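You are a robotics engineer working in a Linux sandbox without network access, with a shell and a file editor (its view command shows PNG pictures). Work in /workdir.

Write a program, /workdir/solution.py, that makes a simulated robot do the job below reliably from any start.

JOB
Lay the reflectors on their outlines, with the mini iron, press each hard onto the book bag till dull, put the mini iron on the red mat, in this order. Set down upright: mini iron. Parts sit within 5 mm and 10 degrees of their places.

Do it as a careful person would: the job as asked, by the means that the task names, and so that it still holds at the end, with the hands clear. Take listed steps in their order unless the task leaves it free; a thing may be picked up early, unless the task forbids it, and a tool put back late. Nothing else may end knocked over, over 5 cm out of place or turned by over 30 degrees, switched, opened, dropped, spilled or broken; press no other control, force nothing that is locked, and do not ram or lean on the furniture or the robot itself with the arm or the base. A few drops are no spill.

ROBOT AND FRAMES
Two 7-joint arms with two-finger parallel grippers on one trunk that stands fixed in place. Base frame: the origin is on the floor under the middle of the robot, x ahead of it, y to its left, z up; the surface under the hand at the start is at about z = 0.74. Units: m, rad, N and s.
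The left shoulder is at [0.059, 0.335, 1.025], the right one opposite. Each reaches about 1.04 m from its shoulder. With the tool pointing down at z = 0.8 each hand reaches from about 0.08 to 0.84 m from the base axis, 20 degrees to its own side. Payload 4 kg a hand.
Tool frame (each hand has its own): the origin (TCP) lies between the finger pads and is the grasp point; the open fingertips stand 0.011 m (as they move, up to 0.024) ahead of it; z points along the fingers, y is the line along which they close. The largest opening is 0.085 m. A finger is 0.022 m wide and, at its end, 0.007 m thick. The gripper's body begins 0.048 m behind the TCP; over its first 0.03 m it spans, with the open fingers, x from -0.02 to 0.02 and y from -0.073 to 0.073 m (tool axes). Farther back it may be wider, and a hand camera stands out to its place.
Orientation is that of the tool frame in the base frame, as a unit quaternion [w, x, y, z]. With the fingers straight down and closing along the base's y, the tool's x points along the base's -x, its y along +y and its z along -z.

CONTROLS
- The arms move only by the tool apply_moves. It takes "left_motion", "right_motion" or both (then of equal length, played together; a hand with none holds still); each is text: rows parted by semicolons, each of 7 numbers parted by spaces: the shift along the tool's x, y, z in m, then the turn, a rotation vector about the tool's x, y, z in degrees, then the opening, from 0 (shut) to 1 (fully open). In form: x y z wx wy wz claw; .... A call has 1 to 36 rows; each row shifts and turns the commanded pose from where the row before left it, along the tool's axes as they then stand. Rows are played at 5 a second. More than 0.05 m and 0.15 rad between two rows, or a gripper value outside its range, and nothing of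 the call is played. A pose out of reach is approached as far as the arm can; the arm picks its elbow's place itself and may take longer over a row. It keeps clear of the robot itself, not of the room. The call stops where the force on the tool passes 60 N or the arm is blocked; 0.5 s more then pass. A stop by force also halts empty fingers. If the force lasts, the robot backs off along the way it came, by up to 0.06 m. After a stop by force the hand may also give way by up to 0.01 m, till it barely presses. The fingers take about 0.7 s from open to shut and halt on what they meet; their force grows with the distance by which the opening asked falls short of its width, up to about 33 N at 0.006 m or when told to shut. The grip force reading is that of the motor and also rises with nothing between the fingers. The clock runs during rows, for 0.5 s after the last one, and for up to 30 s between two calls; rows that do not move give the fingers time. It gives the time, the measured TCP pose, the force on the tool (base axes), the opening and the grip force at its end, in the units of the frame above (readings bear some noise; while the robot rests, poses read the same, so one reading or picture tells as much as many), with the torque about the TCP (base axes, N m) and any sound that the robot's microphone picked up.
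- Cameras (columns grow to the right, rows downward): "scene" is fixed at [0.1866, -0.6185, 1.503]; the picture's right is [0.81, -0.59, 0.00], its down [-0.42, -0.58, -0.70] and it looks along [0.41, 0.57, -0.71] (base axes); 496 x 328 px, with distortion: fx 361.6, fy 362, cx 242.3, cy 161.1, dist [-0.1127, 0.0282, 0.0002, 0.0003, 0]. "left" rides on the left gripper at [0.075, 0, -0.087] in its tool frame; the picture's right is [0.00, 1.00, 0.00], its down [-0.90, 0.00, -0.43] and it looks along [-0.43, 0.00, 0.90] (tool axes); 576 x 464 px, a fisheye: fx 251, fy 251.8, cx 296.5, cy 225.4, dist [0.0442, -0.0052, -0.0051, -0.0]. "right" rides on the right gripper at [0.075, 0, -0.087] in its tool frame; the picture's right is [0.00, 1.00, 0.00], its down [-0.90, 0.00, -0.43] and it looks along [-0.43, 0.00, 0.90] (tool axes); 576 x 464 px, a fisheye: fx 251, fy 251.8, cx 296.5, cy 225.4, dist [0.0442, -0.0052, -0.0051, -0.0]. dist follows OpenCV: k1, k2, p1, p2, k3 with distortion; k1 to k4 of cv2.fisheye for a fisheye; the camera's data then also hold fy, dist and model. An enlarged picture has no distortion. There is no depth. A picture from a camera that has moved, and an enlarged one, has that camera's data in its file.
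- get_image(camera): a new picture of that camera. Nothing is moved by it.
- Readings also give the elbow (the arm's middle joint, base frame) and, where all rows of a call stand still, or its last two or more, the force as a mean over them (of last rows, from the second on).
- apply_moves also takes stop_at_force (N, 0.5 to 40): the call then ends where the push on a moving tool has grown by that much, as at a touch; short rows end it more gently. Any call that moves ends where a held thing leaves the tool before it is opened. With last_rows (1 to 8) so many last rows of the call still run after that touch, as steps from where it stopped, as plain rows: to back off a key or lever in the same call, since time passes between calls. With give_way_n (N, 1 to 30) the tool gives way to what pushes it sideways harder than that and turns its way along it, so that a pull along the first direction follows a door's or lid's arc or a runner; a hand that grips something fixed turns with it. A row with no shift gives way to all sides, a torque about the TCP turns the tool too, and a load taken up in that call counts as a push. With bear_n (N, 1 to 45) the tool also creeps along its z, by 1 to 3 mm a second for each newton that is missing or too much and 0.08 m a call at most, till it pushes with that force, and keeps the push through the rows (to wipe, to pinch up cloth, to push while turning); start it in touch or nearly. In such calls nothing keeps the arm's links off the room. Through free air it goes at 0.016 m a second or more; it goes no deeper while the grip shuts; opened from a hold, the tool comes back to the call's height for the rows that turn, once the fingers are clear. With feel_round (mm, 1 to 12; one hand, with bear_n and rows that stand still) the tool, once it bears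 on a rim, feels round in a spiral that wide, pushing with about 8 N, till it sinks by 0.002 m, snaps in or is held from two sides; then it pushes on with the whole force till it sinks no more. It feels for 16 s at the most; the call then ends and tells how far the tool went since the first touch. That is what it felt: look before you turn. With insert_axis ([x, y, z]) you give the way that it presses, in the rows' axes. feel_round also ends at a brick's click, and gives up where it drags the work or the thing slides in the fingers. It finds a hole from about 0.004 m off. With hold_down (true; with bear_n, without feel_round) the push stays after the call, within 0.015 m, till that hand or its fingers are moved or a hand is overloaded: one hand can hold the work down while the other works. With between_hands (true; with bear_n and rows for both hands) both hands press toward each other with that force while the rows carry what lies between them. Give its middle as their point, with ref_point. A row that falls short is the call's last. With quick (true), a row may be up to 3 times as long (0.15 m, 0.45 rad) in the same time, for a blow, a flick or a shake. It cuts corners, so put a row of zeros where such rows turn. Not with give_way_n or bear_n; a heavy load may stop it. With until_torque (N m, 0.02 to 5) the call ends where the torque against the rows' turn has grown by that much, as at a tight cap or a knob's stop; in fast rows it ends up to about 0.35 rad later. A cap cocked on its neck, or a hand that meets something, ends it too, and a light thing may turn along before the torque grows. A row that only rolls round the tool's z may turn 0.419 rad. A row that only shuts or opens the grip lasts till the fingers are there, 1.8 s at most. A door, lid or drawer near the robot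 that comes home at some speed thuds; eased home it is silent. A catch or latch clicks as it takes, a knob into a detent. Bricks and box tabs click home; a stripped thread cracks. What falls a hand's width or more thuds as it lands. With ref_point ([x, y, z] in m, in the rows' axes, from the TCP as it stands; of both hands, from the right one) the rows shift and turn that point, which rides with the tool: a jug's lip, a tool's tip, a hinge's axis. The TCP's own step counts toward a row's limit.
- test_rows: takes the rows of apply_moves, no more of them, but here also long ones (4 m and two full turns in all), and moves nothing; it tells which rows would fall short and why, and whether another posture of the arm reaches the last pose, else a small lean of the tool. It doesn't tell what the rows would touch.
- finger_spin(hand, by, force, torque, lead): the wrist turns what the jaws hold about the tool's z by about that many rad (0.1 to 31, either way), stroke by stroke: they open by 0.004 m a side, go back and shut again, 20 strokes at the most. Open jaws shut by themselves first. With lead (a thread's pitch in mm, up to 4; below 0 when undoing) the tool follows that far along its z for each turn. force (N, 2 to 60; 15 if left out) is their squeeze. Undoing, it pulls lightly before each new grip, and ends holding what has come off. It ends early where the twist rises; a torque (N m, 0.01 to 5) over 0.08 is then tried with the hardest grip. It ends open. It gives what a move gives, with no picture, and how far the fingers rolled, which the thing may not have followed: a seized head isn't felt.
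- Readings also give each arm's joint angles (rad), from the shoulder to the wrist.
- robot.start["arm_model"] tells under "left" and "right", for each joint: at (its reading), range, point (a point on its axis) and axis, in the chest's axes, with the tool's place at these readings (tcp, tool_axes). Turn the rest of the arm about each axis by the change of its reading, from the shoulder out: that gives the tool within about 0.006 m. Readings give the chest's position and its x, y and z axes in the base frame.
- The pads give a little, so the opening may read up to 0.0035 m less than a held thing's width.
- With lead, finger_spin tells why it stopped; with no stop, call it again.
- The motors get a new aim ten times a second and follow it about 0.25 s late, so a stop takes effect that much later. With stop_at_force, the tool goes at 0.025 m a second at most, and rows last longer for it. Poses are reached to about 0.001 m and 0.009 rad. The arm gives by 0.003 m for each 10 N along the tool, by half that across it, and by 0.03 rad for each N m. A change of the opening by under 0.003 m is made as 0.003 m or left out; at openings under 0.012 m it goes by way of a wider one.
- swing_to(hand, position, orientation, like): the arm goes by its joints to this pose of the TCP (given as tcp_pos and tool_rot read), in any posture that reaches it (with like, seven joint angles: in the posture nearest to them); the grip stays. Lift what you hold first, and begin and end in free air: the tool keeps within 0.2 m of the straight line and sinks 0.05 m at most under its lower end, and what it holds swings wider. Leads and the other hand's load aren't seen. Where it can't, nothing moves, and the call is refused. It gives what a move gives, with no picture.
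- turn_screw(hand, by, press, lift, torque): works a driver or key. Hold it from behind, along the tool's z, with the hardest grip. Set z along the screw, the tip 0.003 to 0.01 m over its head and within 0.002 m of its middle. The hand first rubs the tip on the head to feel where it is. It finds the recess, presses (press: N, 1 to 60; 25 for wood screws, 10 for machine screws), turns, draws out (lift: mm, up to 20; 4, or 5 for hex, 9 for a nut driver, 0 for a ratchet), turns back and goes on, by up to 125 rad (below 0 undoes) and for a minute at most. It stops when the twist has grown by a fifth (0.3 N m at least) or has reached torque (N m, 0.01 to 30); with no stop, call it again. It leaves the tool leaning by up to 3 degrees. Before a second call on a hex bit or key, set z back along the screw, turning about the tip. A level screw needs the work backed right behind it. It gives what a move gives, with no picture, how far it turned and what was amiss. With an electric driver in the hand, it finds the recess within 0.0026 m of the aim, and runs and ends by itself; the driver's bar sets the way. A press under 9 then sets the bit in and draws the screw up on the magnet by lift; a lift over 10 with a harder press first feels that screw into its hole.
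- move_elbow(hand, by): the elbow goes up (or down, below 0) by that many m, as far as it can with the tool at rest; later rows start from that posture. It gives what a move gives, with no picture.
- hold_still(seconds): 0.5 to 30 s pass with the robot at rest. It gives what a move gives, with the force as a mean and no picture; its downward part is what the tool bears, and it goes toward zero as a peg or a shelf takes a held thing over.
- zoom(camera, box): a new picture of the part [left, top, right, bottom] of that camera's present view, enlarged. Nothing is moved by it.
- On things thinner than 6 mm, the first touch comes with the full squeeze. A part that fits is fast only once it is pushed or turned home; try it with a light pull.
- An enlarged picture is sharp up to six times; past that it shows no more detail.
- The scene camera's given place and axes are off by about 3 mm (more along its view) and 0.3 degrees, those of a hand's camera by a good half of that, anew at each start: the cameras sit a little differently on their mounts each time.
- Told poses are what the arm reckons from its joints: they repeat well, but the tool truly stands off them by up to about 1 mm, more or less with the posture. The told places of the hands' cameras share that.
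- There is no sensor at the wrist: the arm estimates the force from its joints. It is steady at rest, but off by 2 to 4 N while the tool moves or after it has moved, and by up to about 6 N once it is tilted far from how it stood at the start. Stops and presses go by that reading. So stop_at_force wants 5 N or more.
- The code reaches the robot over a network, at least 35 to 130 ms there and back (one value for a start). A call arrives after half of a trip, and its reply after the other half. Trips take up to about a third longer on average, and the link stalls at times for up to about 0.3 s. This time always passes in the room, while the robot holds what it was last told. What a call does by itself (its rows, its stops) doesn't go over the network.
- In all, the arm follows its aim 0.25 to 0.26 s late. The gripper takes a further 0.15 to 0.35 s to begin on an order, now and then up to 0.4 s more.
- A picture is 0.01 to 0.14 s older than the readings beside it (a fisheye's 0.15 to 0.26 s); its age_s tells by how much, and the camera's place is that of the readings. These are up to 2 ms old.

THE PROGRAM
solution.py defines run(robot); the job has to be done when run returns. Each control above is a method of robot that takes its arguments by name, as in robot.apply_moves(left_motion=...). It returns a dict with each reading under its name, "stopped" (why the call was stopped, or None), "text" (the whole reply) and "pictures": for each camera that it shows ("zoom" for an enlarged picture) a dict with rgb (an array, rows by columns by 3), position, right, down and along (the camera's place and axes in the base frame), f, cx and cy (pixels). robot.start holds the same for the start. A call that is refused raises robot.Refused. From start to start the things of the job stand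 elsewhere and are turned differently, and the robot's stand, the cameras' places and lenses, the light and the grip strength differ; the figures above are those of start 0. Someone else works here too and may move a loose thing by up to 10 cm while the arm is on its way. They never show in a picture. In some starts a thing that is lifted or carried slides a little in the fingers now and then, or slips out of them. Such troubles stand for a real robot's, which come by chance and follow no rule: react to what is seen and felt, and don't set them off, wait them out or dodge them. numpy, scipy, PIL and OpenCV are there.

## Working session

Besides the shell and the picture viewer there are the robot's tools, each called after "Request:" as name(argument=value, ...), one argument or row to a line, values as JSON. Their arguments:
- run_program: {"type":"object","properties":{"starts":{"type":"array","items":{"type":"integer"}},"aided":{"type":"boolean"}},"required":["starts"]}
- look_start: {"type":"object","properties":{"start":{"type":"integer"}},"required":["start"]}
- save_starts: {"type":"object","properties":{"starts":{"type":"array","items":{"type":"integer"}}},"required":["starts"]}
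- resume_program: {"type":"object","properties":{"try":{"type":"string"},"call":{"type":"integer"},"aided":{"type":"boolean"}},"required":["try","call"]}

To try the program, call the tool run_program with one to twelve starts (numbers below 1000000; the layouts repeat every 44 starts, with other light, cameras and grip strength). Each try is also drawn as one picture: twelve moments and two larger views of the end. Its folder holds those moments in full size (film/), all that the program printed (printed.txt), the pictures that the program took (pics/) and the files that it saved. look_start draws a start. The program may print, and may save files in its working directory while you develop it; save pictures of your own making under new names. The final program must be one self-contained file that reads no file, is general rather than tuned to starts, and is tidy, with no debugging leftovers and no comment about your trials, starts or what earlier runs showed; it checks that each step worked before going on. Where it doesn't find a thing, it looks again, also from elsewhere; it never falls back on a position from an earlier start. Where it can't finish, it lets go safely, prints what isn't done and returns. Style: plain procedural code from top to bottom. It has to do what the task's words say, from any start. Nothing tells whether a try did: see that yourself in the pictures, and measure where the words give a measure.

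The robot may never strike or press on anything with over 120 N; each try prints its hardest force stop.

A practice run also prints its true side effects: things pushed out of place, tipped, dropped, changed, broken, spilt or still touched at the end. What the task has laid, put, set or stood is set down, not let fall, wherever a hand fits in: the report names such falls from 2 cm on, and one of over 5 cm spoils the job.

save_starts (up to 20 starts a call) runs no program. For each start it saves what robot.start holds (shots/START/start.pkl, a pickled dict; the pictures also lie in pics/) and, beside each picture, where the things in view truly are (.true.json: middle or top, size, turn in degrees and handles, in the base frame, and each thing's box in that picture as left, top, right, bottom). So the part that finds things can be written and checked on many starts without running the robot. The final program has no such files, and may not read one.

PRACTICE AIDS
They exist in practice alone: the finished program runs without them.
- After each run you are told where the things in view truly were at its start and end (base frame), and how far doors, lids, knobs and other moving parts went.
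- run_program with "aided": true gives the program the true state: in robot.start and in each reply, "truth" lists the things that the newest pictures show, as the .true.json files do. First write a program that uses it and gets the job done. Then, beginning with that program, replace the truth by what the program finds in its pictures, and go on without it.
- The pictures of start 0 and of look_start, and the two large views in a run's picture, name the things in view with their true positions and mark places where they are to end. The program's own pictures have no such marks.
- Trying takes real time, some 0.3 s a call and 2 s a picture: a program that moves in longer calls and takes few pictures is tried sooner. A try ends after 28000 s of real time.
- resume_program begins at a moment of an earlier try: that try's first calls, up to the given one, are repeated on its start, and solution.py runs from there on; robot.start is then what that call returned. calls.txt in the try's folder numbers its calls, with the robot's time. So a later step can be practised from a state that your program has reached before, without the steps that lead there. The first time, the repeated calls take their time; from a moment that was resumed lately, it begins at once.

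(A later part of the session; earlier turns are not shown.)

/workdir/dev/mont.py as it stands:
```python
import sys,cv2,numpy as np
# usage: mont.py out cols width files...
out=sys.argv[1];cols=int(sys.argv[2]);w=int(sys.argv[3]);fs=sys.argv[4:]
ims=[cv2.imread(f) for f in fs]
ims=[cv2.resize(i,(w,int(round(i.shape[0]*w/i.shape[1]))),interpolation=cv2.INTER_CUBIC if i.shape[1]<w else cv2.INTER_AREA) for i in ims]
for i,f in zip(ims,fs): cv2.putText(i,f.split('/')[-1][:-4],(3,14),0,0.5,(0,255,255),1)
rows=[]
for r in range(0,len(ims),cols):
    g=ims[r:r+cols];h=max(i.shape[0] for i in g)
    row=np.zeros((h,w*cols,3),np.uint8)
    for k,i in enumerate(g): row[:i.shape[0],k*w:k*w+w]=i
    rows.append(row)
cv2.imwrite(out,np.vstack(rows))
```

```bash
cd /workdir; cd runs/006_start1; head -24 printed.txt | cut -c1-300; grep -E '^(t=|\[|stopped|row|Row)' printed.txt | cut -c1-250; tail -8 printed.txt | cut -c1-500; ls pics | grep png | tr '\n' ' '; cd ../..; python3 dev/mont.py dev/a.png 3 576 runs/006_start1/pics/*zoom*.png
```

```text
t=1.4 left aim [0.57  0.265 0.92 ] got [0.5709 0.2649 0.9203] err [ 0.9 -0.1  0.3] rot [-0.1146  0.1146  0.    ] open 0.0852 ff 0.1 F [-0.7, 0.1, 1.4] stop None
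time: 1.4
left_tcp_pos: [0.5709, 0.2649, 0.9203]
left_tool_rot: [-0.001, 0.0, 1.0, -0.001]
left_force: [-0.7, 0.1, 1.4]
left_ft_torque: [-0.06, 0.07, 0.08]
left_opening: 0.0852
left_finger_force: 0.1
left_joint angles: [-0.354, 0.77, -0.887, 1.428, 0.606, 1.234, 2.548]
left_elbow: [0.3279, 0.437, 1.3311]
right_tcp_pos: [0.4931, -0.2291, 1.0166]
right_tool_rot: [0.001, 0.0, 1.0, 0.0]
right_force: [-0.7, 0.9, -0.1]
right_ft_torque: [-0.17, -0.08, 0.06]
right_opening: 0.0852
right_finger_force: 0.0
right_joint angles: [-0.435, 0.574, -1.103, 1.499, 0.518, 1.384, 2.442]
right_elbow: [0.259, -0.4331, 1.3811]
left joints allow a turn about the tool's z of: [0.873, -6.283]
chest position: [-0.0002, -0.0001, 1.0247]
chest axes: [[1.0, 0.0, 0.0], [0.0, 1.0, 0.0], [0.0, 0.0, 1.0]]
dict_keys([])
t=2.8 left aim [0.6   0.265 0.82 ] got [0.5992 0.2647 0.8197] err [-0.8 -0.3 -0.3] rot [ 0.2292  0.     -0.1146] open 0.0852 ff 0.1 F [-0.6, -0.4, -0.8] stop None
t=5.1 left aim [ 0.58 -0.03  0.92] got [ 0.5791 -0.03    0.9198] err [-0.9  0.  -0.2] rot [0.2292 0.     0.    ] open 0.0852 ff 0.1 F [-0.6, -0.3, 1.3] stop None
t=1.4 left aim [0.57  0.265 0.92 ] got [0.5709 0.2649 0.9203] err [ 0.9 -0.1  0.3] rot [-0.1146  0.1146  0.    ] open 0.0852 ff 0.1 F [-0.7, 0.1, 1.4] stop None
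t=2.8 left aim [0.6   0.265 0.82 ] got [0.5992 0.2647 0.8197] err [-0.8 -0.3 -0.3] rot [ 0.2292  0.     -0.1146] open 0.0852 ff 0.1 F [-0.6, -0.4, -0.8] stop None
t=5.1 left aim [ 0.58 -0.03  0.92] got [ 0.5791 -0.03    0.9198] err [-0.9  0.  -0.2] rot [0.2292 0.     0.    ] open 0.0852 ff 0.1 F [-0.6, -0.3, 1.3] stop None
t=6.9 left aim [0.48 0.13 0.92] got [0.4812 0.1314 0.9195] err [ 1.2  1.4 -0.5] rot [-0.1146 -0.2292  0.    ] open 0.0852 ff 0.1 F [0.1, -0.5, 1.0] stop None
t=9.1 left aim [0.48  0.13  0.785] got [0.4796 0.1286 0.785 ] err [-0.4 -1.4  0. ] rot [-0.4584  0.2292  0.    ] open 0.0852 ff 0.0 F [-1.4, 1.7, 0.1] stop None
t=10.8 left aim [0.48 0.13 0.75] got [0.4804 0.1287 0.7752] err [ 0.4 -1.3 25.2] rot [-0.6875  0.     -0.1146] open 0.0852 ff 0.1 F [-0.5, 0.3, 1.7] stop stopped in row 6 (left hand): the force on the tool changed by as much as was asked; the command
stopped in row 6 (left hand): the force on the tool changed by as much as was asked; the commanded pose now lies on the row's line, as far along as the tool got
[0.4804, 0.1283, 0.7756] [-0.8, 0.1, 0.4]
t=13.5 left aim [0.48  0.13  0.785] got [0.4795 0.1305 0.7839] err [-0.5  0.5 -1.1] rot [0.2292 0.2292 0.3438] open 0.0704 ff 0.1 F [-2.1, 0.1, 0.0] stop None
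t=14.8 left aim [0.48 0.13 0.75] got [0.4799 0.1303 0.7811] err [-0.1  0.3 31.1] rot [-0.2292  0.      0.3438] open 0.0704 ff 0.1 F [0.6, 2.3, 3.0] stop stopped in row 4 (left hand): the force on the tool changed by as much as was asked; the commande
stopped in row 4 (left hand): the force on the tool changed by as much as was asked; the commanded pose now lies on the row's line, as far along as the tool got
[0.4798, 0.1301, 0.7811] [0.8, 2.4, 3.1]
t=17.5 left aim [0.48  0.13  0.785] got [0.4795 0.1298 0.7849] err [-0.5 -0.2 -0.1] rot [ 0.3438 -0.3438 -0.2292] open 0.0568 ff 1.6 F [-1.5, -0.4, 2.0] stop None
t=18.6 left aim [0.48 0.13 0.75] got [0.4797 0.1298 0.785 ] err [-0.3 -0.2 35. ] rot [ 0.1146 -0.3438 -0.2292] open 0.0564 ff 0.2 F [-0.6, -0.1, 0.4] stop stopped in row 3 (left hand): the force on the tool changed by as much as was asked; the comman
stopped in row 3 (left hand): the force on the tool changed by as much as was asked; the commanded pose now lies on the row's line, as far along as the tool got
[0.4794, 0.1306, 0.785] [-2.7, -1.2, 3.1]
t=21.2 left aim [0.48  0.13  0.785] got [0.4807 0.128  0.7866] err [ 0.7 -2.   1.6] rot [-0.1146 -0.1146  0.1146] open 0.0452 ff 1.6 F [-2.1, -2.8, 3.6] stop None
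t=22.3 left aim [0.48 0.13 0.75] got [0.4807 0.1289 0.7869] err [ 0.7 -1.1 36.9] rot [-0.2292  0.      0.1146] open 0.0444 ff 0.3 F [-1.1, -0.7, 1.8] stop stopped in row 3 (left hand): the force on the tool changed by as much as was asked; the comman
stopped in row 3 (left hand): the force on the tool changed by as much as was asked; the commanded pose now lies on the row's line, as far along as the tool got
[0.4803, 0.1299, 0.7868] [-1.7, -1.1, 0.8]
t=24.9 left aim [0.48  0.13  0.785] got [0.4807 0.1264 0.7882] err [ 0.7 -3.6  3.2] rot [-0.2292 -0.1146 -0.1146] open 0.0325 ff 2.2 F [-1.5, -4.5, 7.6] stop None
t=26.1 left aim [0.48 0.13 0.75] got [0.4801 0.1281 0.7883] err [ 0.1 -1.9 38.3] rot [ 0.     -0.1146 -0.1146] open 0.0316 ff 0.0 F [-0.5, -1.8, 2.6] stop stopped in row 3 (left hand): the force on the tool changed by as much as was asked; the comman
stopped in row 3 (left hand): the force on the tool changed by as much as was asked; the commanded pose now lies on the row's line, as far along as the tool got
[0.48, 0.1293, 0.7885] [-0.5, -1.0, 2.2]
t=28.7 left aim [0.48  0.13  0.785] got [0.48   0.1261 0.7891] err [ 0.  -3.9  4.1] rot [-0.4584 -0.2292 -0.3438] open 0.0163 ff 1.6 F [-2.4, -3.1, 8.3] stop None
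t=29.8 left aim [0.48 0.13 0.75] got [0.4801 0.126  0.7891] err [ 0.1 -4.  39.1] rot [-0.5729 -0.3438 -0.3438] open 0.0156 ff 0.0 F [-1.2, 0.6, 1.5] stop stopped in row 3 (left hand): the force on the tool changed by as much as was asked; the command
stopped in row 3 (left hand): the force on the tool changed by as much as was asked; the commanded pose now lies on the row's line, as far along as the tool got
[0.48, 0.1261, 0.7891] [-1.2, 0.3, 1.1]
t=32.4 left aim [0.48  0.13  0.785] got [0.4805 0.1265 0.7888] err [ 0.5 -3.5  3.8] rot [-0.573  0.     0.   ] open 0.0 ff 18.7 F [-2.4, -2.5, 7.2] stop None
t=33.5 left aim [0.48 0.13 0.75] got [0.4804 0.1269 0.789 ] err [ 0.4 -3.1 39. ] rot [-0.573   0.     -0.1146] open 0.0 ff 18.5 F [-1.7, 0.6, 1.5] stop stopped in row 2 (left hand): the force on the tool changed by as much as was asked; the commanded
stopped in row 2 (left hand): the force on the tool changed by as much as was asked; the commanded pose now lies on the row's line, as far along as the tool got
[0.4805, 0.1266, 0.7889] [-1.8, 0.2, 1.0]
t=35.9 left aim [0.48 0.13 0.9 ] got [0.48   0.1304 0.9004] err [0.  0.4 0.4] rot [-0.2292  0.1146  0.2292] open 0.0848 ff 0.0 F [-0.1, -0.8, -0.4] stop None
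t=37.5 right aim [ 0.56 -0.32  0.95] got [ 0.5595 -0.3203  0.9494] err [-0.5 -0.3 -0.6] rot [0. 0. 0.] open 0.0852 ff 0.0 F [-1.5, 0.9, 0.8] stop None
t=38.8 right aim [ 0.6  -0.32  0.88] got [ 0.6009 -0.3192  0.88  ] err [0.9 0.8 0. ] rot [0. 0. 0.] open 0.0852 ff 0.0 F [-1.4, 0.3, 0.1] stop None
chest axes: [[1.0, 0.0, 0.0], [0.0, 1.0, 0.0], [0.0, 0.0, 1.0]]
stopped in row 2 (left hand): the force on the tool changed by as much as was asked; the commanded pose now lies on the row's line, as far along as the tool got
[0.4805, 0.1266, 0.7889] [-1.8, 0.2, 1.0]
t=35.9 left aim [0.48 0.13 0.9 ] got [0.48   0.1304 0.9004] err [0.  0.4 0.4] rot [-0.2292  0.1146  0.2292] open 0.0848 ff 0.0 F [-0.1, -0.8, -0.4] stop None
left hand would fall short: row 1 (row 1: joint 6, 7 at its end (1 is at the shoulder); short by 0.002 m and 0.105 rad; another posture of the arm reaches the last pose)
{'stopped': None, 'text': 'left hand would fall short: row 1 (row 1: joint 4 at its end (1 is at the shoulder); short by 0.15 m and 0.0 rad; no clear posture reaches the last pose from here)', 'left hand would fall short': 'row 1 (row 1: joint 4 at its end (1 is at the shoulder); short by 0.15 m and 0.0 rad; no clear posture reaches the last pose from here)', 'truth': [{'name': 'book bag', 'centre': [0.604, -0.03, 0.756], 'size': [0.31, 0.254, 0.017], 'yaw': -90.0, 'tilt': 0, 'foot_top_z': [0.74
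t=37.5 right aim [ 0.56 -0.32  0.95] got [ 0.5595 -0.3203  0.9494] err [-0.5 -0.3 -0.6] rot [0. 0. 0.] open 0.0852 ff 0.0 F [-1.5, 0.9, 0.8] stop None
t=38.8 right aim [ 0.6  -0.32  0.88] got [ 0.6009 -0.3192  0.88  ] err [0.9 0.8 0. ] rot [0. 0. 0.] open 0.0852 ff 0.0 F [-1.4, 0.3, 0.1] stop None
000_left.png 000_right.png 000_scene.png 002_zoom.png 004_zoom.png 007_zoom.png 040_zoom.png 042_zoom.png 
```

View /workdir/dev/a.png

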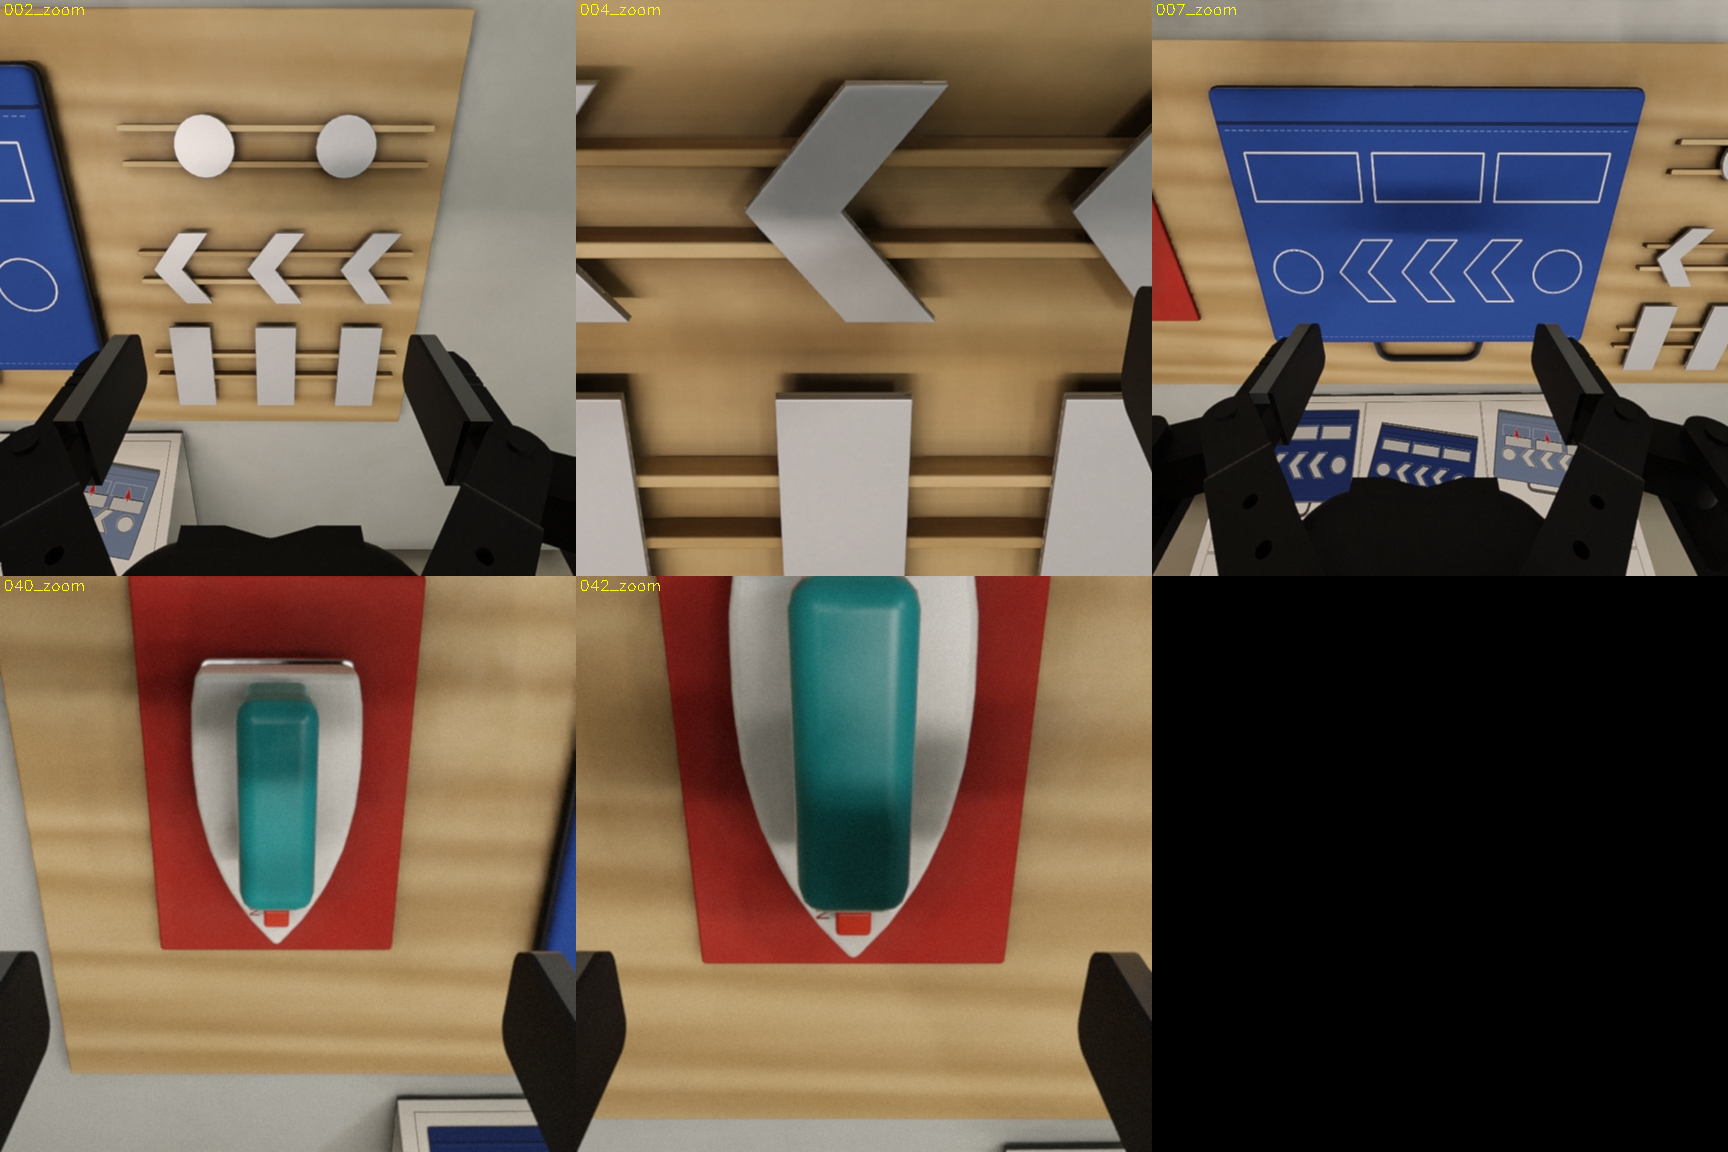

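```bash
cd /workdir; cat > dev/vis0.py <<'E'
import numpy as np, cv2, json
def load(p):
    d=json.load(open(p[:-4]+'.json')); d={k:(np.array(v) if isinstance(v,list) else v) for k,v in d.items()}
    d['rgb']=cv2.imread(p)[...,::-1].copy(); return d
def project(c,P):
    d=P-c['position']; x=d@c['right'];y=d@c['down'];z=d@c['along']
    if c.get('model')=='fisheye':
        r=np.hypot(x,y)+1e-12;th=np.arctan2(r,z);k=c['dist']
        td=th*(1+k[0]*th**2+k[1]*th**4+k[2]*th**6+k[3]*th**8);a=x/r*td;b=y/r*td
    else:
        a=x/z;b=y/z
        if 'dist' in c:
            k=c['dist'];r2=a*a+b*b;s=1+k[0]*r2+k[1]*r2**2;a,b=a*s,b*s
    return np.stack([c['cx']+c['f']*a,c['cy']+c.get('fy',c['f'])*b],-1)
def rect(c,x0,x1,y0,y1,z,res):
    X,Y=np.meshgrid(np.arange(x0,x1,res),np.arange(y0,y1,res),indexing='ij')
    uv=project(c,np.stack([X,Y,np.full_like(X,z)],-1)).astype(np.float32)
    return cv2.remap(c['rgb'],uv[...,0],uv[...,1],cv2.INTER_CUBIC)
def grid(im,x0,y0,res,step=0.01):
    im=im.copy()
    for x in np.arange(np.ceil(x0/step)*step,x0+im.shape[0]*res,step):
        r=int(round((x-x0)/res));cv2.line(im,(0,r),(im.shape[1],r),(255,255,0),1) if False else None
        for y in np.arange(np.ceil(y0/step)*step,y0+im.shape[1]*res,step):
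            cv2.circle(im,(int(round((y-y0)/res)),r),1,(255,0,0),-1)
        cv2.putText(im,f'{x:.2f}',(0,r),0,0.35,(255,255,0),1)
    for y in np.arange(np.ceil(y0/step/2)*step*2,y0+im.shape[1]*res,2*step):
        cv2.putText(im,f'{y:.2f}',(int((y-y0)/res)-10,10),0,0.35,(255,255,0),1)
    return im
E
cat > dev/t1.py <<'E'
import sys; sys.path.insert(0,'dev')
from vis0 import *
c=load('runs/006_start1/pics/007_zoom.png');print({k:v for k,v in c.items() if k!='rgb'})
a=grid(rect(c,0.46,0.75,-0.2,0.14,0.7645,0.0003),0.46,-0.2,0.0003)
c=load('runs/006_start1/pics/002_zoom.png')
b=grid(rect(c,0.46,0.75,0.15,0.38,0.758,0.0003),0.46,0.15,0.0003)
cv2.imwrite('dev/a.png',np.hstack([a,b])[...,::-1])
# contours
c=load('runs/006_start1/pics/007_zoom.png');res=0.0002
im=rect(c,0.46,0.75,-0.2,0.14,0.7645,res)
m=(im[...,0]>130).astype(np.uint8)
cs,hh=cv2.findContours(m,cv2.RETR_CCOMP,cv2.CHAIN_APPROX_NONE)
for k in cs:
    A=cv2.contourArea(k)*res*res*1e6
    if 500<A<5000:
        p=cv2.approxPolyDP(k,5,True)[:,0][:,::-1]*res+[0.46,-0.2]
        q=k[:,0][:,::-1]*res+[0.46,-0.2]
        print(round(A),((q.min(0)+q.max(0))/2).round(4),(q.max(0)-q.min(0)).round(4),p.round(4).tolist() if len(p)<7 else '')
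c=load('runs/006_start1/pics/002_zoom.png')
im=rect(c,0.46,0.75,0.15,0.38,0.758,res).astype(float)
m=(im[...,2]/(im[...,0]+1)>0.75).astype(np.uint8)
cs,hh=cv2.findContours(m,cv2.RETR_CCOMP,cv2.CHAIN_APPROX_NONE)
for k in cs:
    A=cv2.contourArea(k)*res*res*1e6
    if 500<A<5000:
        p=cv2.approxPolyDP(k,8,True)[:,0][:,::-1]*res+[0.46,0.15]
        q=k[:,0][:,::-1]*res+[0.46,0.15]
        print(round(A),((q.min(0)+q.max(0))/2).round(4),(q.max(0)-q.min(0)).round(4),p.round(4).tolist() if len(p)<7 else '')
E
python3 dev/t1.py; grep -n -A28 'stopped in row 6' runs/006_start1/printed.txt | sed -n '1,40p' | cut -c1-250
```

```text
{'position': array([ 0.5057, -0.03  ,  1.0074]), 'right': array([-2.0e-04,  1.0e+00,  2.8e-03]), 'down': array([ 0.9026, -0.0011,  0.4304]), 'along': array([ 0.4304,  0.0027, -0.9026]), 'f': 301.0, 'cx': 279.3, 'cy': 276.7, 'age_s': 0.185}
1034 [ 0.6996 -0.0319] [0.0128 0.0866] 
1455 [0.6168 0.082 ] [0.0428 0.0432] 
1264 [0.6169 0.082 ] [0.0402 0.0404] 
1467 [ 0.6166 -0.1473] [0.0428 0.0438] 
1276 [ 0.6165 -0.1473] [0.041  0.0406] 
1641 [0.617  0.0231] [0.0612 0.0482] 
1333 [0.6167 0.0226] [0.0578 0.044 ] [[0.588, 0.022], [0.5882, 0.0446], [0.6164, 0.0238], [0.6456, 0.0438], [0.6454, 0.022], [0.617, 0.0006]]
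1639 [ 0.6169 -0.0317] [0.0614 0.0482] 
1336 [ 0.6166 -0.0322] [0.058 0.044] [[0.5878, -0.0326], [0.588, -0.0102], [0.6164, -0.031], [0.6456, -0.011], [0.6452, -0.033], [0.617, -0.0542]]
1643 [ 0.6168 -0.0867] [0.0612 0.0482] 
1343 [ 0.6165 -0.0871] [0.0582 0.0442] 
3151 [0.5371 0.0625] [0.0374 0.0854] [[0.5192, 0.02], [0.5554, 0.0208], [0.555, 0.1048], [0.5204, 0.1052], [0.5186, 0.104]]
2826 [0.5371 0.0624] [0.0346 0.0828] [[0.5206, 0.0212], [0.52, 0.103], [0.5536, 0.1036], [0.5542, 0.0216]]
3134 [ 0.5368 -0.0323] [0.0372 0.0854] [[0.5192, -0.0748], [0.5552, -0.0742], [0.5548, 0.01], [0.5186, 0.0098]]
2872 [ 0.537  -0.0323] [0.0348 0.083 ] [[0.5202, -0.0734], [0.5198, 0.0084], [0.5538, 0.009], [0.5542, -0.0732]]
3180 [ 0.5367 -0.1271] [0.0374 0.0858] [[0.519, -0.1698], [0.5552, -0.1692], [0.5546, -0.0846], [0.5182, -0.0852]]
2869 [ 0.5367 -0.127 ] [0.035  0.0832] [[0.5202, -0.1686], [0.5196, -0.0862], [0.5534, -0.0856], [0.5538, -0.168]]
2657 [0.7002 0.3303] [0.082  0.0334] [[0.6596, 0.3148], [0.74, 0.3144], [0.741, 0.3452], [0.661, 0.3464]]
2647 [0.6998 0.262 ] [0.082  0.0332] [[0.6594, 0.2472], [0.7396, 0.246], [0.7406, 0.2768], [0.6608, 0.2782], [0.6588, 0.2706]]
2656 [0.6996 0.1938] [0.082  0.0336] [[0.6598, 0.1784], [0.7392, 0.1776], [0.7402, 0.2084], [0.6602, 0.2102]]
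1185 [0.61   0.3302] [0.0572 0.0404] [[0.5816, 0.3316], [0.6108, 0.3102], [0.6376, 0.3304], [0.6384, 0.3494], [0.6096, 0.331], [0.5822, 0.3504]]
1186 [0.6097 0.2621] [0.057  0.0406] [[0.5814, 0.2632], [0.6102, 0.2418], [0.6376, 0.2624], [0.638, 0.2812], [0.6094, 0.2628], [0.582, 0.2824]]
1180 [0.6093 0.194 ] [0.057  0.0404] [[0.581, 0.2132], [0.5816, 0.1944], [0.6088, 0.1738], [0.6376, 0.1948], [0.637, 0.2136], [0.6098, 0.1946]]
1160 [0.5245 0.3075] [0.0382 0.0386] 
1162 [0.5242 0.2175] [0.0384 0.039 ] 
1290 [0.5657 0.3766] [0.2114 0.0064] [[0.46, 0.3738], [0.6658, 0.3734], [0.6714, 0.3798], [0.46, 0.3798]]
27:t=10.8 left aim [0.48 0.13 0.75] got [0.4804 0.1287 0.7752] err [ 0.4 -1.3 25.2] rot [-0.6875  0.     -0.1146] open 0.0852 ff 0.1 F [-0.5, 0.3, 1.7] stop stopped in row 6 (left hand): the force on the tool changed by as much as was asked; the comm
28-time: 10.8
29-left_tcp_pos: [0.4804, 0.1287, 0.7752]
30-left_tool_rot: [0.0, 0.001, 1.0, -0.006]
31-left_force: [-0.5, 0.3, 1.7]
32-left_ft_torque: [0.01, -0.09, 0.01]
33-left_opening: 0.0852
34-left_finger_force: 0.1
35-left_joint angles: [-0.007, 0.871, -0.719, 1.768, 0.764, 0.798, 2.053]
36-left_elbow: [0.3791, 0.339, 1.2989]
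37-right_tcp_pos: [0.493, -0.2291, 1.0166]
38-right_tool_rot: [0.001, 0.0, 1.0, 0.0]
39-right_force: [1.3, 2.1, -0.5]
40-right_ft_torque: [-0.35, 0.3, 0.09]
41-right_opening: 0.0852
42-right_finger_force: 0.1
43-right_joint angles: [-0.435, 0.576, -1.103, 1.499, 0.518, 1.384, 2.442]
44-right_elbow: [0.26, -0.4329, 1.3808]
45-left joints allow a turn about the tool's z of: [1.222, -6.283]
46-chest position: [-0.0002, -0.0001, 1.0247]
47-chest axes: [[1.0, 0.0, 0.0], [0.0, 1.0, 0.0], [0.0, 0.0, 1.0]]
48:stopped in row 6 (left hand): the force on the tool changed by as much as was asked; the commanded pose now lies on the row's line, as far along as the tool got
49-[0.4804, 0.1283, 0.7756] [-0.8, 0.1, 0.4]
50-t=13.5 left aim [0.48  0.13  0.785] got [0.4795 0.1305 0.7839] err [-0.5  0.5 -1.1] rot [0.2292 0.2292 0.3438] open 0.0704 ff 0.1 F [-2.1, 0.1, 0.0] stop None
51-t=14.8 left aim [0.48 0.13 0.75] got [0.4799 0.1303 0.7811] err [-0.1  0.3 31.1] rot [-0.2292  0.      0.3438] open 0.0704 ff 0.1 F [0.6, 2.3, 3.0] stop stopped in row 4 (left hand): the force on the tool changed by as much as was asked; the comma
52-time: 14.8
53-left_tcp_pos: [0.4799, 0.1303, 0.7811]
54-left_tool_rot: [0.0, -0.003, 1.0, -0.002]
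55-left_force: [0.6, 2.3, 3.0]
56-left_ft_torque: [-0.22, 0.29, 0.07]
57-left_opening: 0.0704
58-left_finger_force: 0.1
59-left_joint angles: [-0.007, 0.86, -0.721, 1.765, 0.754, 0.815, 2.051]
60-left_elbow: [0.376, 0.3389, 1.3019]
61-right_tcp_pos: [0.493, -0.229, 1.0166]
62-right_tool_rot: [0.001, 0.0, 1.0, 0.0]
63-right_force: [0.2, 2.5, 0.8]
64-right_ft_torque: [-0.44, 0.14, 0.1]
65-right_opening: 0.0852
66-right_finger_force: 0.2
```

View /workdir/dev/a.png

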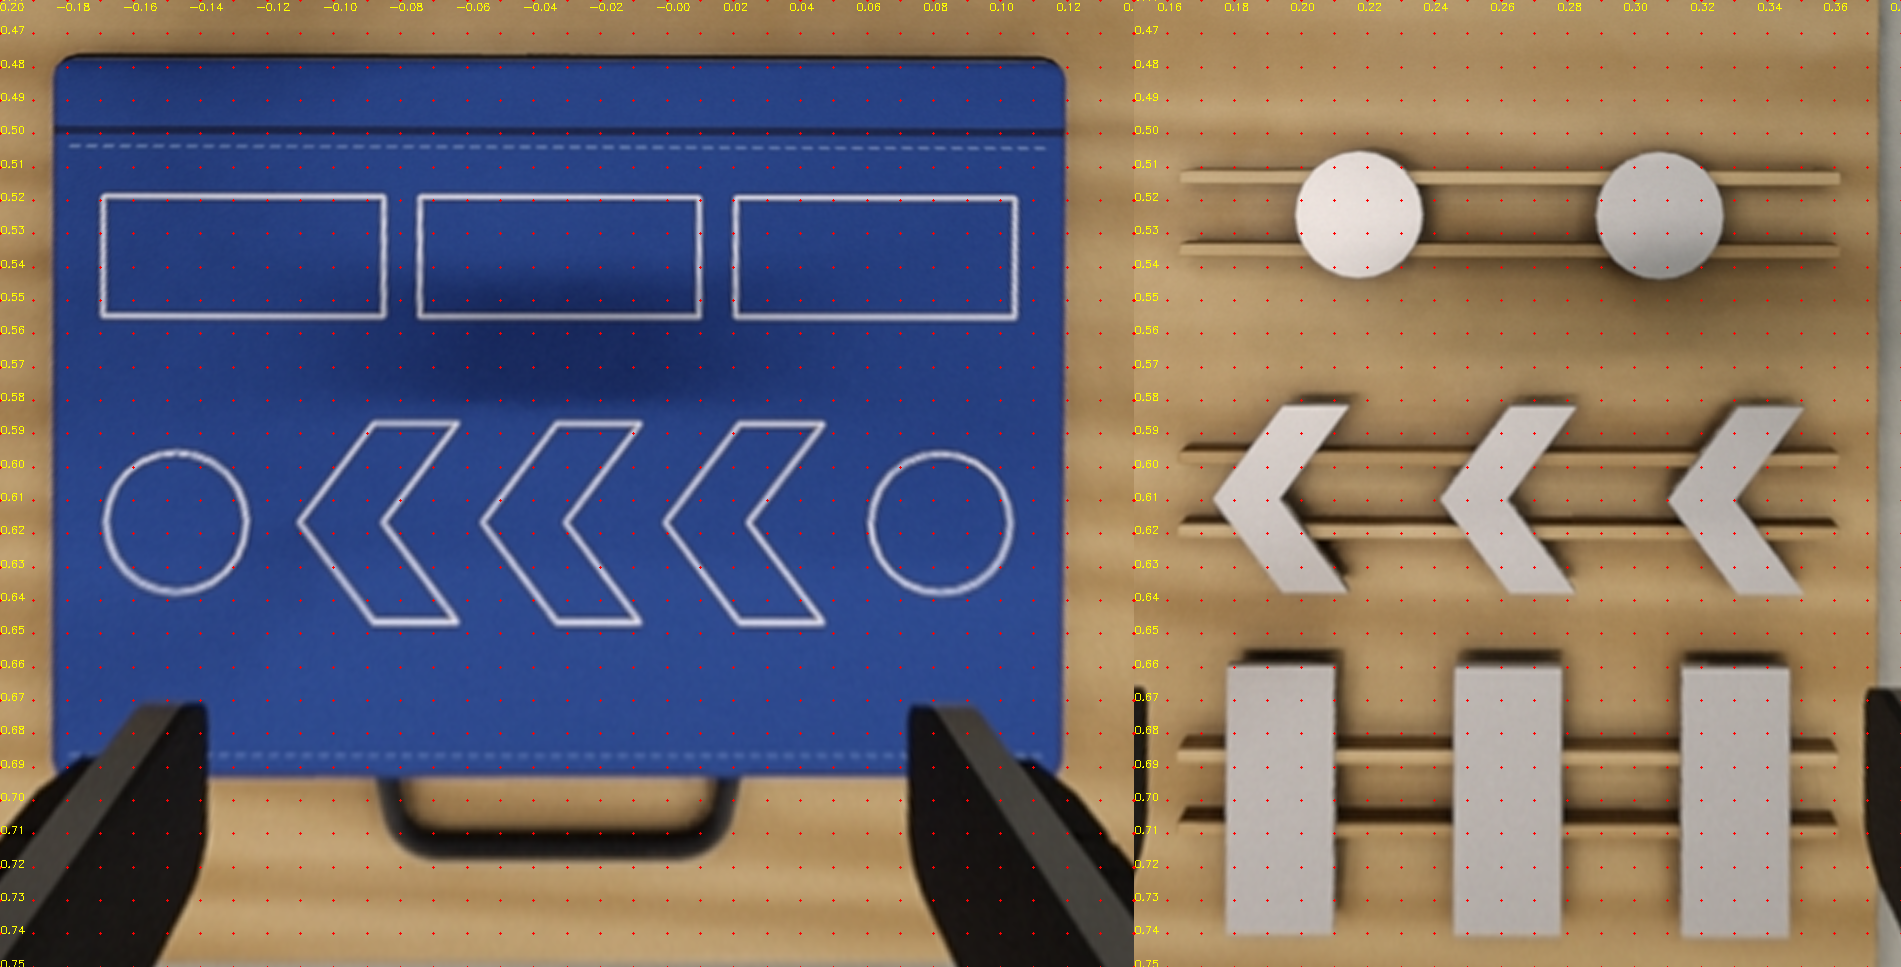

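```bash
cd /workdir; cat > dev/lib0.py <<'E'
import numpy as np, cv2
from scipy.spatial.transform import Rotation as Rot
np.set_printoptions(precision=4,suppress=True,linewidth=200)
S={};CMD={}
def note(r):
    if 'left_tcp_pos' in r or 'right_tcp_pos' in r:
        S.update({k:v for k,v in r.items() if k!='pictures'})
    if 'truth' in r: S['truth']=r['truth']
    return r
def pose(h):
    q=S[h+'_tool_rot']
    return np.array(S[h+'_tcp_pos'],float),Rot.from_quat([q[1],q[2],q[3],q[0]]).as_matrix()
def down(yaw=0,tilt=0):
    return Rot.from_euler('z',yaw,degrees=True).as_matrix()@np.diag([-1.,1,-1])@Rot.from_euler('y',tilt,degrees=True).as_matrix()
def tip(w): return 0.011+np.sqrt(0.05715**2-(0.0376-(0.085-w)/2)**2)-0.04304
def rows_to(h,p,R,claw,step=0.04,turn=0.13,n=None):
    p0,R0=CMD.get(h) or pose(h)
    rv=Rot.from_matrix(R0.T@R).as_rotvec()
    if n is None: n=max(1,int(np.ceil(max(np.linalg.norm(p-p0)/step,np.linalg.norm(rv)/turn))))
    out=[];Rc=R0
    for i in range(n):
        d=Rc.T@(p-p0)/n
        out.append([*d,*np.degrees(rv/n),claw]);Rc=Rc@Rot.from_rotvec(rv/n).as_matrix()
    return out
def txt(rows): return ';'.join(' '.join(f'{v:.6f}' for v in r) for r in rows)
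def move(robot,h,p,R,w,still=0,step=0.04,**kw):
    p=np.array(p,float);p0,R0=CMD.get(h) or pose(h)
    rows=rows_to(h,p,R,min(1,w/0.085),step)+[[0,0,0,0,0,0,min(1,w/0.085)]]*still
    for i in range(0,len(rows),36):
        r=note(robot.apply_moves(**{h+'_motion':txt(rows[i:i+36])},**kw))
    q,Q=pose(h)
    CMD[h]=(p,R)
    if r['stopped']:
        d=p-p0;n=np.linalg.norm(d)
        CMD[h]=(p0+d*((q-p0)@d)/n**2,R) if n>1e-6 else (q,R)
    extra=[l for l in r['text'].split('\n') if not l.startswith(('left','right','chest','time','stopped'))]
    print(f"t={r['time']} {h} got {q} err {1000*(q-p)} rot {np.degrees(Rot.from_matrix(Q@R.T).as_rotvec()).round(1)} open {S[h+'_opening']} ff {S[h+'_finger_force']} F {S[h+'_force']} stop {(r['stopped'] or '')[:60]}",extra)
    return r
def truth(name): return [t for t in S['truth'] if t['name']==name and 'centre' in t]
def show(name): print('   ',name,[(t['centre'],t['yaw'],t['tilt'],t['foot_top_z']) for t in truth(name)])
def zoom(robot,c,box): return note(robot.zoom(camera=c,box=box))
E
cat dev/lib0.py > solution.py; cat >> solution.py <<'E'
def run(robot):
    note(robot.start)
    h='left';R=down(90);B=[196,170,396,370]
    def place(x,y,w,R,name):
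        move(robot,h,[x,y,0.80],R,0,still=1);zoom(robot,h,B);show(name)
        move(robot,h,[x,y,0.755+tip(w)],R,0,step=0.003,stop_at_force=5);zoom(robot,h,B);show(name)
        move(robot,h,CMD[h][0],R,w+0.012,still=2)
        move(robot,h,[x,y,0.82],R,w+0.012,still=1);zoom(robot,h,B);show(name)
    def flatpick(x,y,z,w,R,name):
        move(robot,h,[x,y,z+0.008+tip(w+0.01)],R,w+0.01,still=1)
        move(robot,h,[x,y,z-0.01+tip(w+0.01)],R,w+0.01,step=0.003,stop_at_force=5)
        p=CMD[h][0].copy();p[2]+=tip(w)-tip(w+0.01)-0.0005
        move(robot,h,p,R,0,still=3);zoom(robot,h,B);show(name)
        move(robot,h,[x,y,0.82],R,0,still=1);zoom(robot,h,B);show(name)
    # chevron
    n='reflective chevron'
    move(robot,h,[0.607,0.207,0.85],R,0.068)
    move(robot,h,[0.607,0.207,0.754+tip(0.056)],R,0.068,still=1,step=0.02)
    move(robot,h,[0.607,0.207,0.754+tip(0.056)],R,0,still=3);zoom(robot,h,B);show(n)
    move(robot,h,[0.607,0.207,0.82],R,0,still=1);zoom(robot,h,B);show(n)
    place(0.614,-0.02,0.056,R,n)
    c=min(truth(n),key=lambda t:t['centre'][1])['centre']
    flatpick(c[0],c[1]+0.01,0.764,0.056,R,n)
    place(0.614,0.035,0.056,R,n)
    n='reflective dot'
    move(robot,h,[0.522,0.22,0.83],R,0.052)
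    move(robot,h,[0.522,0.22,0.754+tip(0.038)],R,0.052,still=1,step=0.02)
    move(robot,h,[0.522,0.22,0.754+tip(0.038)],R,0,still=3)
    move(robot,h,[0.522,0.22,0.82],R,0,still=1);zoom(robot,h,B);show(n)
    place(0.614,-0.03,0.038,R,n)
    c=min(truth(n),key=lambda t:t['centre'][1])['centre']
    flatpick(c[0],c[1],0.764,0.038,R,n)
    place(0.614,0.085,0.038,R,n)
    n='reflective bar'
    move(robot,h,[0.697,0.197,0.83],down(0),0.042)
    flatpick(0.697,0.197,0.756,0.032,down(0),n)
    move(robot,h,[0.534,-0.03,0.82],R,0)
    place(0.534,-0.03,0.032,R,n)
    move(robot,h,[0.55,0.3,0.95],down(0),0.085)
E
```

```text
(no output)
```

Request:
run_program(
  starts=[1],
  aided=true,
)

```text
start 1: the program ran to its end; ended at 73 s after 67 calls; force stops 0; side effects: none; picture: runs/007_start1/film.png
truly, at the start (base frame, m): book bag middle [0.604, -0.03, 0.756], turned -90.0 degrees; reflective chevron middle [0.607, 0.333, 0.757], turned -90.0 degrees; reflective chevron middle [0.607, 0.265, 0.757], turned -90.0 degrees; reflective chevron middle [0.607, 0.197, 0.757], turned -90.0 degrees; reflective dot middle [0.522, 0.31, 0.757], turned -90.0 degrees; reflective dot middle [0.522, 0.22, 0.757], turned -90.0 degrees; reflective bar middle [0.697, 0.333, 0.757], turned -90.0 degrees; reflective bar middle [0.697, 0.265, 0.757], turned -90.0 degrees; reflective bar middle [0.697, 0.197, 0.757], turned -90.0 degrees; mini iron middle [0.591, -0.32, 0.792], turned 0.0 degrees; red mat top [0.587, -0.32, 0.754], turned 0.0 degrees; mini iron slider middle [0.631, -0.32, 0.792], slid to 0.011 (shut 0.0, open 0.011); red mat middle [0.587, -0.32, 0.751], turned 0.0 degrees; reflector board middle [0.607, -0.03, 0.748], turned -90.0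 degrees
truly, at the end (base frame, m): book bag middle [0.604, -0.03, 0.756], turned -90.0 degrees; reflective chevron middle [0.607, 0.333, 0.757], turned -90.0 degrees; reflective chevron middle [0.607, 0.265, 0.757], turned -90.0 degrees; reflective chevron middle [0.631, -0.031, 0.766], turned -91.0 degrees; reflective dot middle [0.522, 0.31, 0.757], turned -90.0 degrees; reflective dot middle [0.616, 0.085, 0.766], turned -90.0 degrees; reflective bar middle [0.697, 0.333, 0.757], turned -90.0 degrees; reflective bar middle [0.697, 0.265, 0.757], turned -90.0 degrees; reflective bar middle [0.536, -0.03, 0.766], turned 0.0 degrees; mini iron middle [0.591, -0.32, 0.792], turned 0.0 degrees; red mat top [0.587, -0.32, 0.754], turned 0.0 degrees; mini iron slider middle [0.631, -0.32, 0.792], slid to 0.011 (shut 0.0, open 0.011); red mat middle [0.587, -0.32, 0.751], turned 0.0 degrees; reflector board middle [0.607, -0.03, 0.748], turned -90.0 degrees
truly, parts that move: mini iron slider slides from 0 (shut) to 11 (open) mm: 11 at the start, 11 to 11 on the way, 11 at the end
1, 0.757], -90.0, 0, [0.756, 0.758]), ([0.616, 0.085, 0.766], -90.0, 0, [0.765, 0.767])]
t=55.1 left got [0.6968 0.1974 0.8301] err [-0.2  0.4  0.1] rot [-0.1  0.  -0.1] open 0.0423 ff 0.1 F [-2.5, -0.9, 1.1] stop  []
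t=56.2 left got [0.6971 0.1971 0.7874] err [0.1    0.1    0.6047] rot [ 0.  -0.1  0. ] open 0.0423 ff 0.0 F [-0.2, -0.5, 0.3] stop  []
t=58.0 left got [0.6969 0.1973 0.7783] err [-0.1     0.3     9.5047] rot [0. 0. 0.] open 0.0423 ff 0.2 F [-1.7, 0.2, 1.0] stop stopped in row 6 (left hand): the force on the tool changed  []
t=59.8 left got [0.697  0.197  0.7798] err [0.     0.     0.7736] rot [0. 0. 0.] open 0.032 ff 23.2 F [-0.5, 0.2, 0.9] stop  []
    reflective bar [([0.697, 0.333, 0.757], -90.0, 0, [0.756, 0.758]), ([0.697, 0.265, 0.757], -90.0, 0, [0.756, 0.758]), ([0.697, 0.198, 0.757], -90.0, 0, [0.756, 0.759])]
t=61.0 left got [0.697  0.1969 0.8204] err [ 0.  -0.1  0.4] rot [ 0.  -0.1  0. ] open 0.032 ff 22.8 F [-0.9, -1.4, -0.6] stop  []
    reflective bar [([0.697, 0.333, 0.757], -90.0, 0, [0.756, 0.758]), ([0.697, 0.265, 0.757], -90.0, 0, [0.756, 0.758]), ([0.697, 0.198, 0.798], -90.0, 0, [0.797, 0.799])]
t=64.5 left got [ 0.5338 -0.0305  0.8187] err [-0.2 -0.5 -1.3] rot [0.  0.2 0.2] open 0.032 ff 22.4 F [-0.2, -2.2, -0.4] stop  []
t=65.5 left got [ 0.5346 -0.0292  0.7984] err [ 0.6  0.8 -1.6] rot [0.  0.  0.2] open 0.032 ff 22.4 F [-0.9, -0.4, 0.7] stop  []
    reflective bar [([0.697, 0.333, 0.757], -90.0, 0, [0.756, 0.758]), ([0.697, 0.265, 0.757], -90.0, 0, [0.756, 0.758]), ([0.535, -0.03, 0.776], 0.0, 0, [0.775, 0.778])]
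t=67.4 left got [ 0.5348 -0.0303  0.7888] err [ 0.8    -0.3     9.7783] rot [0.  0.  0.2] open 0.032 ff 22.1 F [-1.5, 1.2, 0.1] stop stopped in row 6 (left hand): the force on the tool changed  []
    reflective bar [([0.697, 0.333, 0.757], -90.0, 0, [0.756, 0.758]), ([0.697, 0.265, 0.757], -90.0, 0, [0.756, 0.758]), ([0.536, -0.03, 0.766], 0.0, 0, [0.765, 0.768])]
t=69.0 left got [ 0.5349 -0.0304  0.7887] err [ 0.9 -0.4 -0.1] rot [0.  0.  0.2] open 0.044 ff 0.0 F [-1.5, 1.2, -0.4] stop  []
t=70.0 left got [ 0.534  -0.0306  0.8194] err [ 0.  -0.6 -0.6] rot [0.  0.  0.2] open 0.044 ff 0.0 F [-1.5, -0.4, -1.2] stop  []
    reflective bar [([0.697, 0.333, 0.757], -90.0, 0, [0.756, 0.758]), ([0.697, 0.265, 0.757], -90.0, 0, [0.756, 0.758]), ([0.536, -0.03, 0.766], 0.0, 0, [0.765, 0.767])]
t=73.3 left got [0.5496 0.2994 0.9511] err [-0.4 -0.6  1.1] rot [0.1 0.  0.1] open 0.0852 ff 0.0 F [-0.4, 0.9, -1.1] stop  []
```

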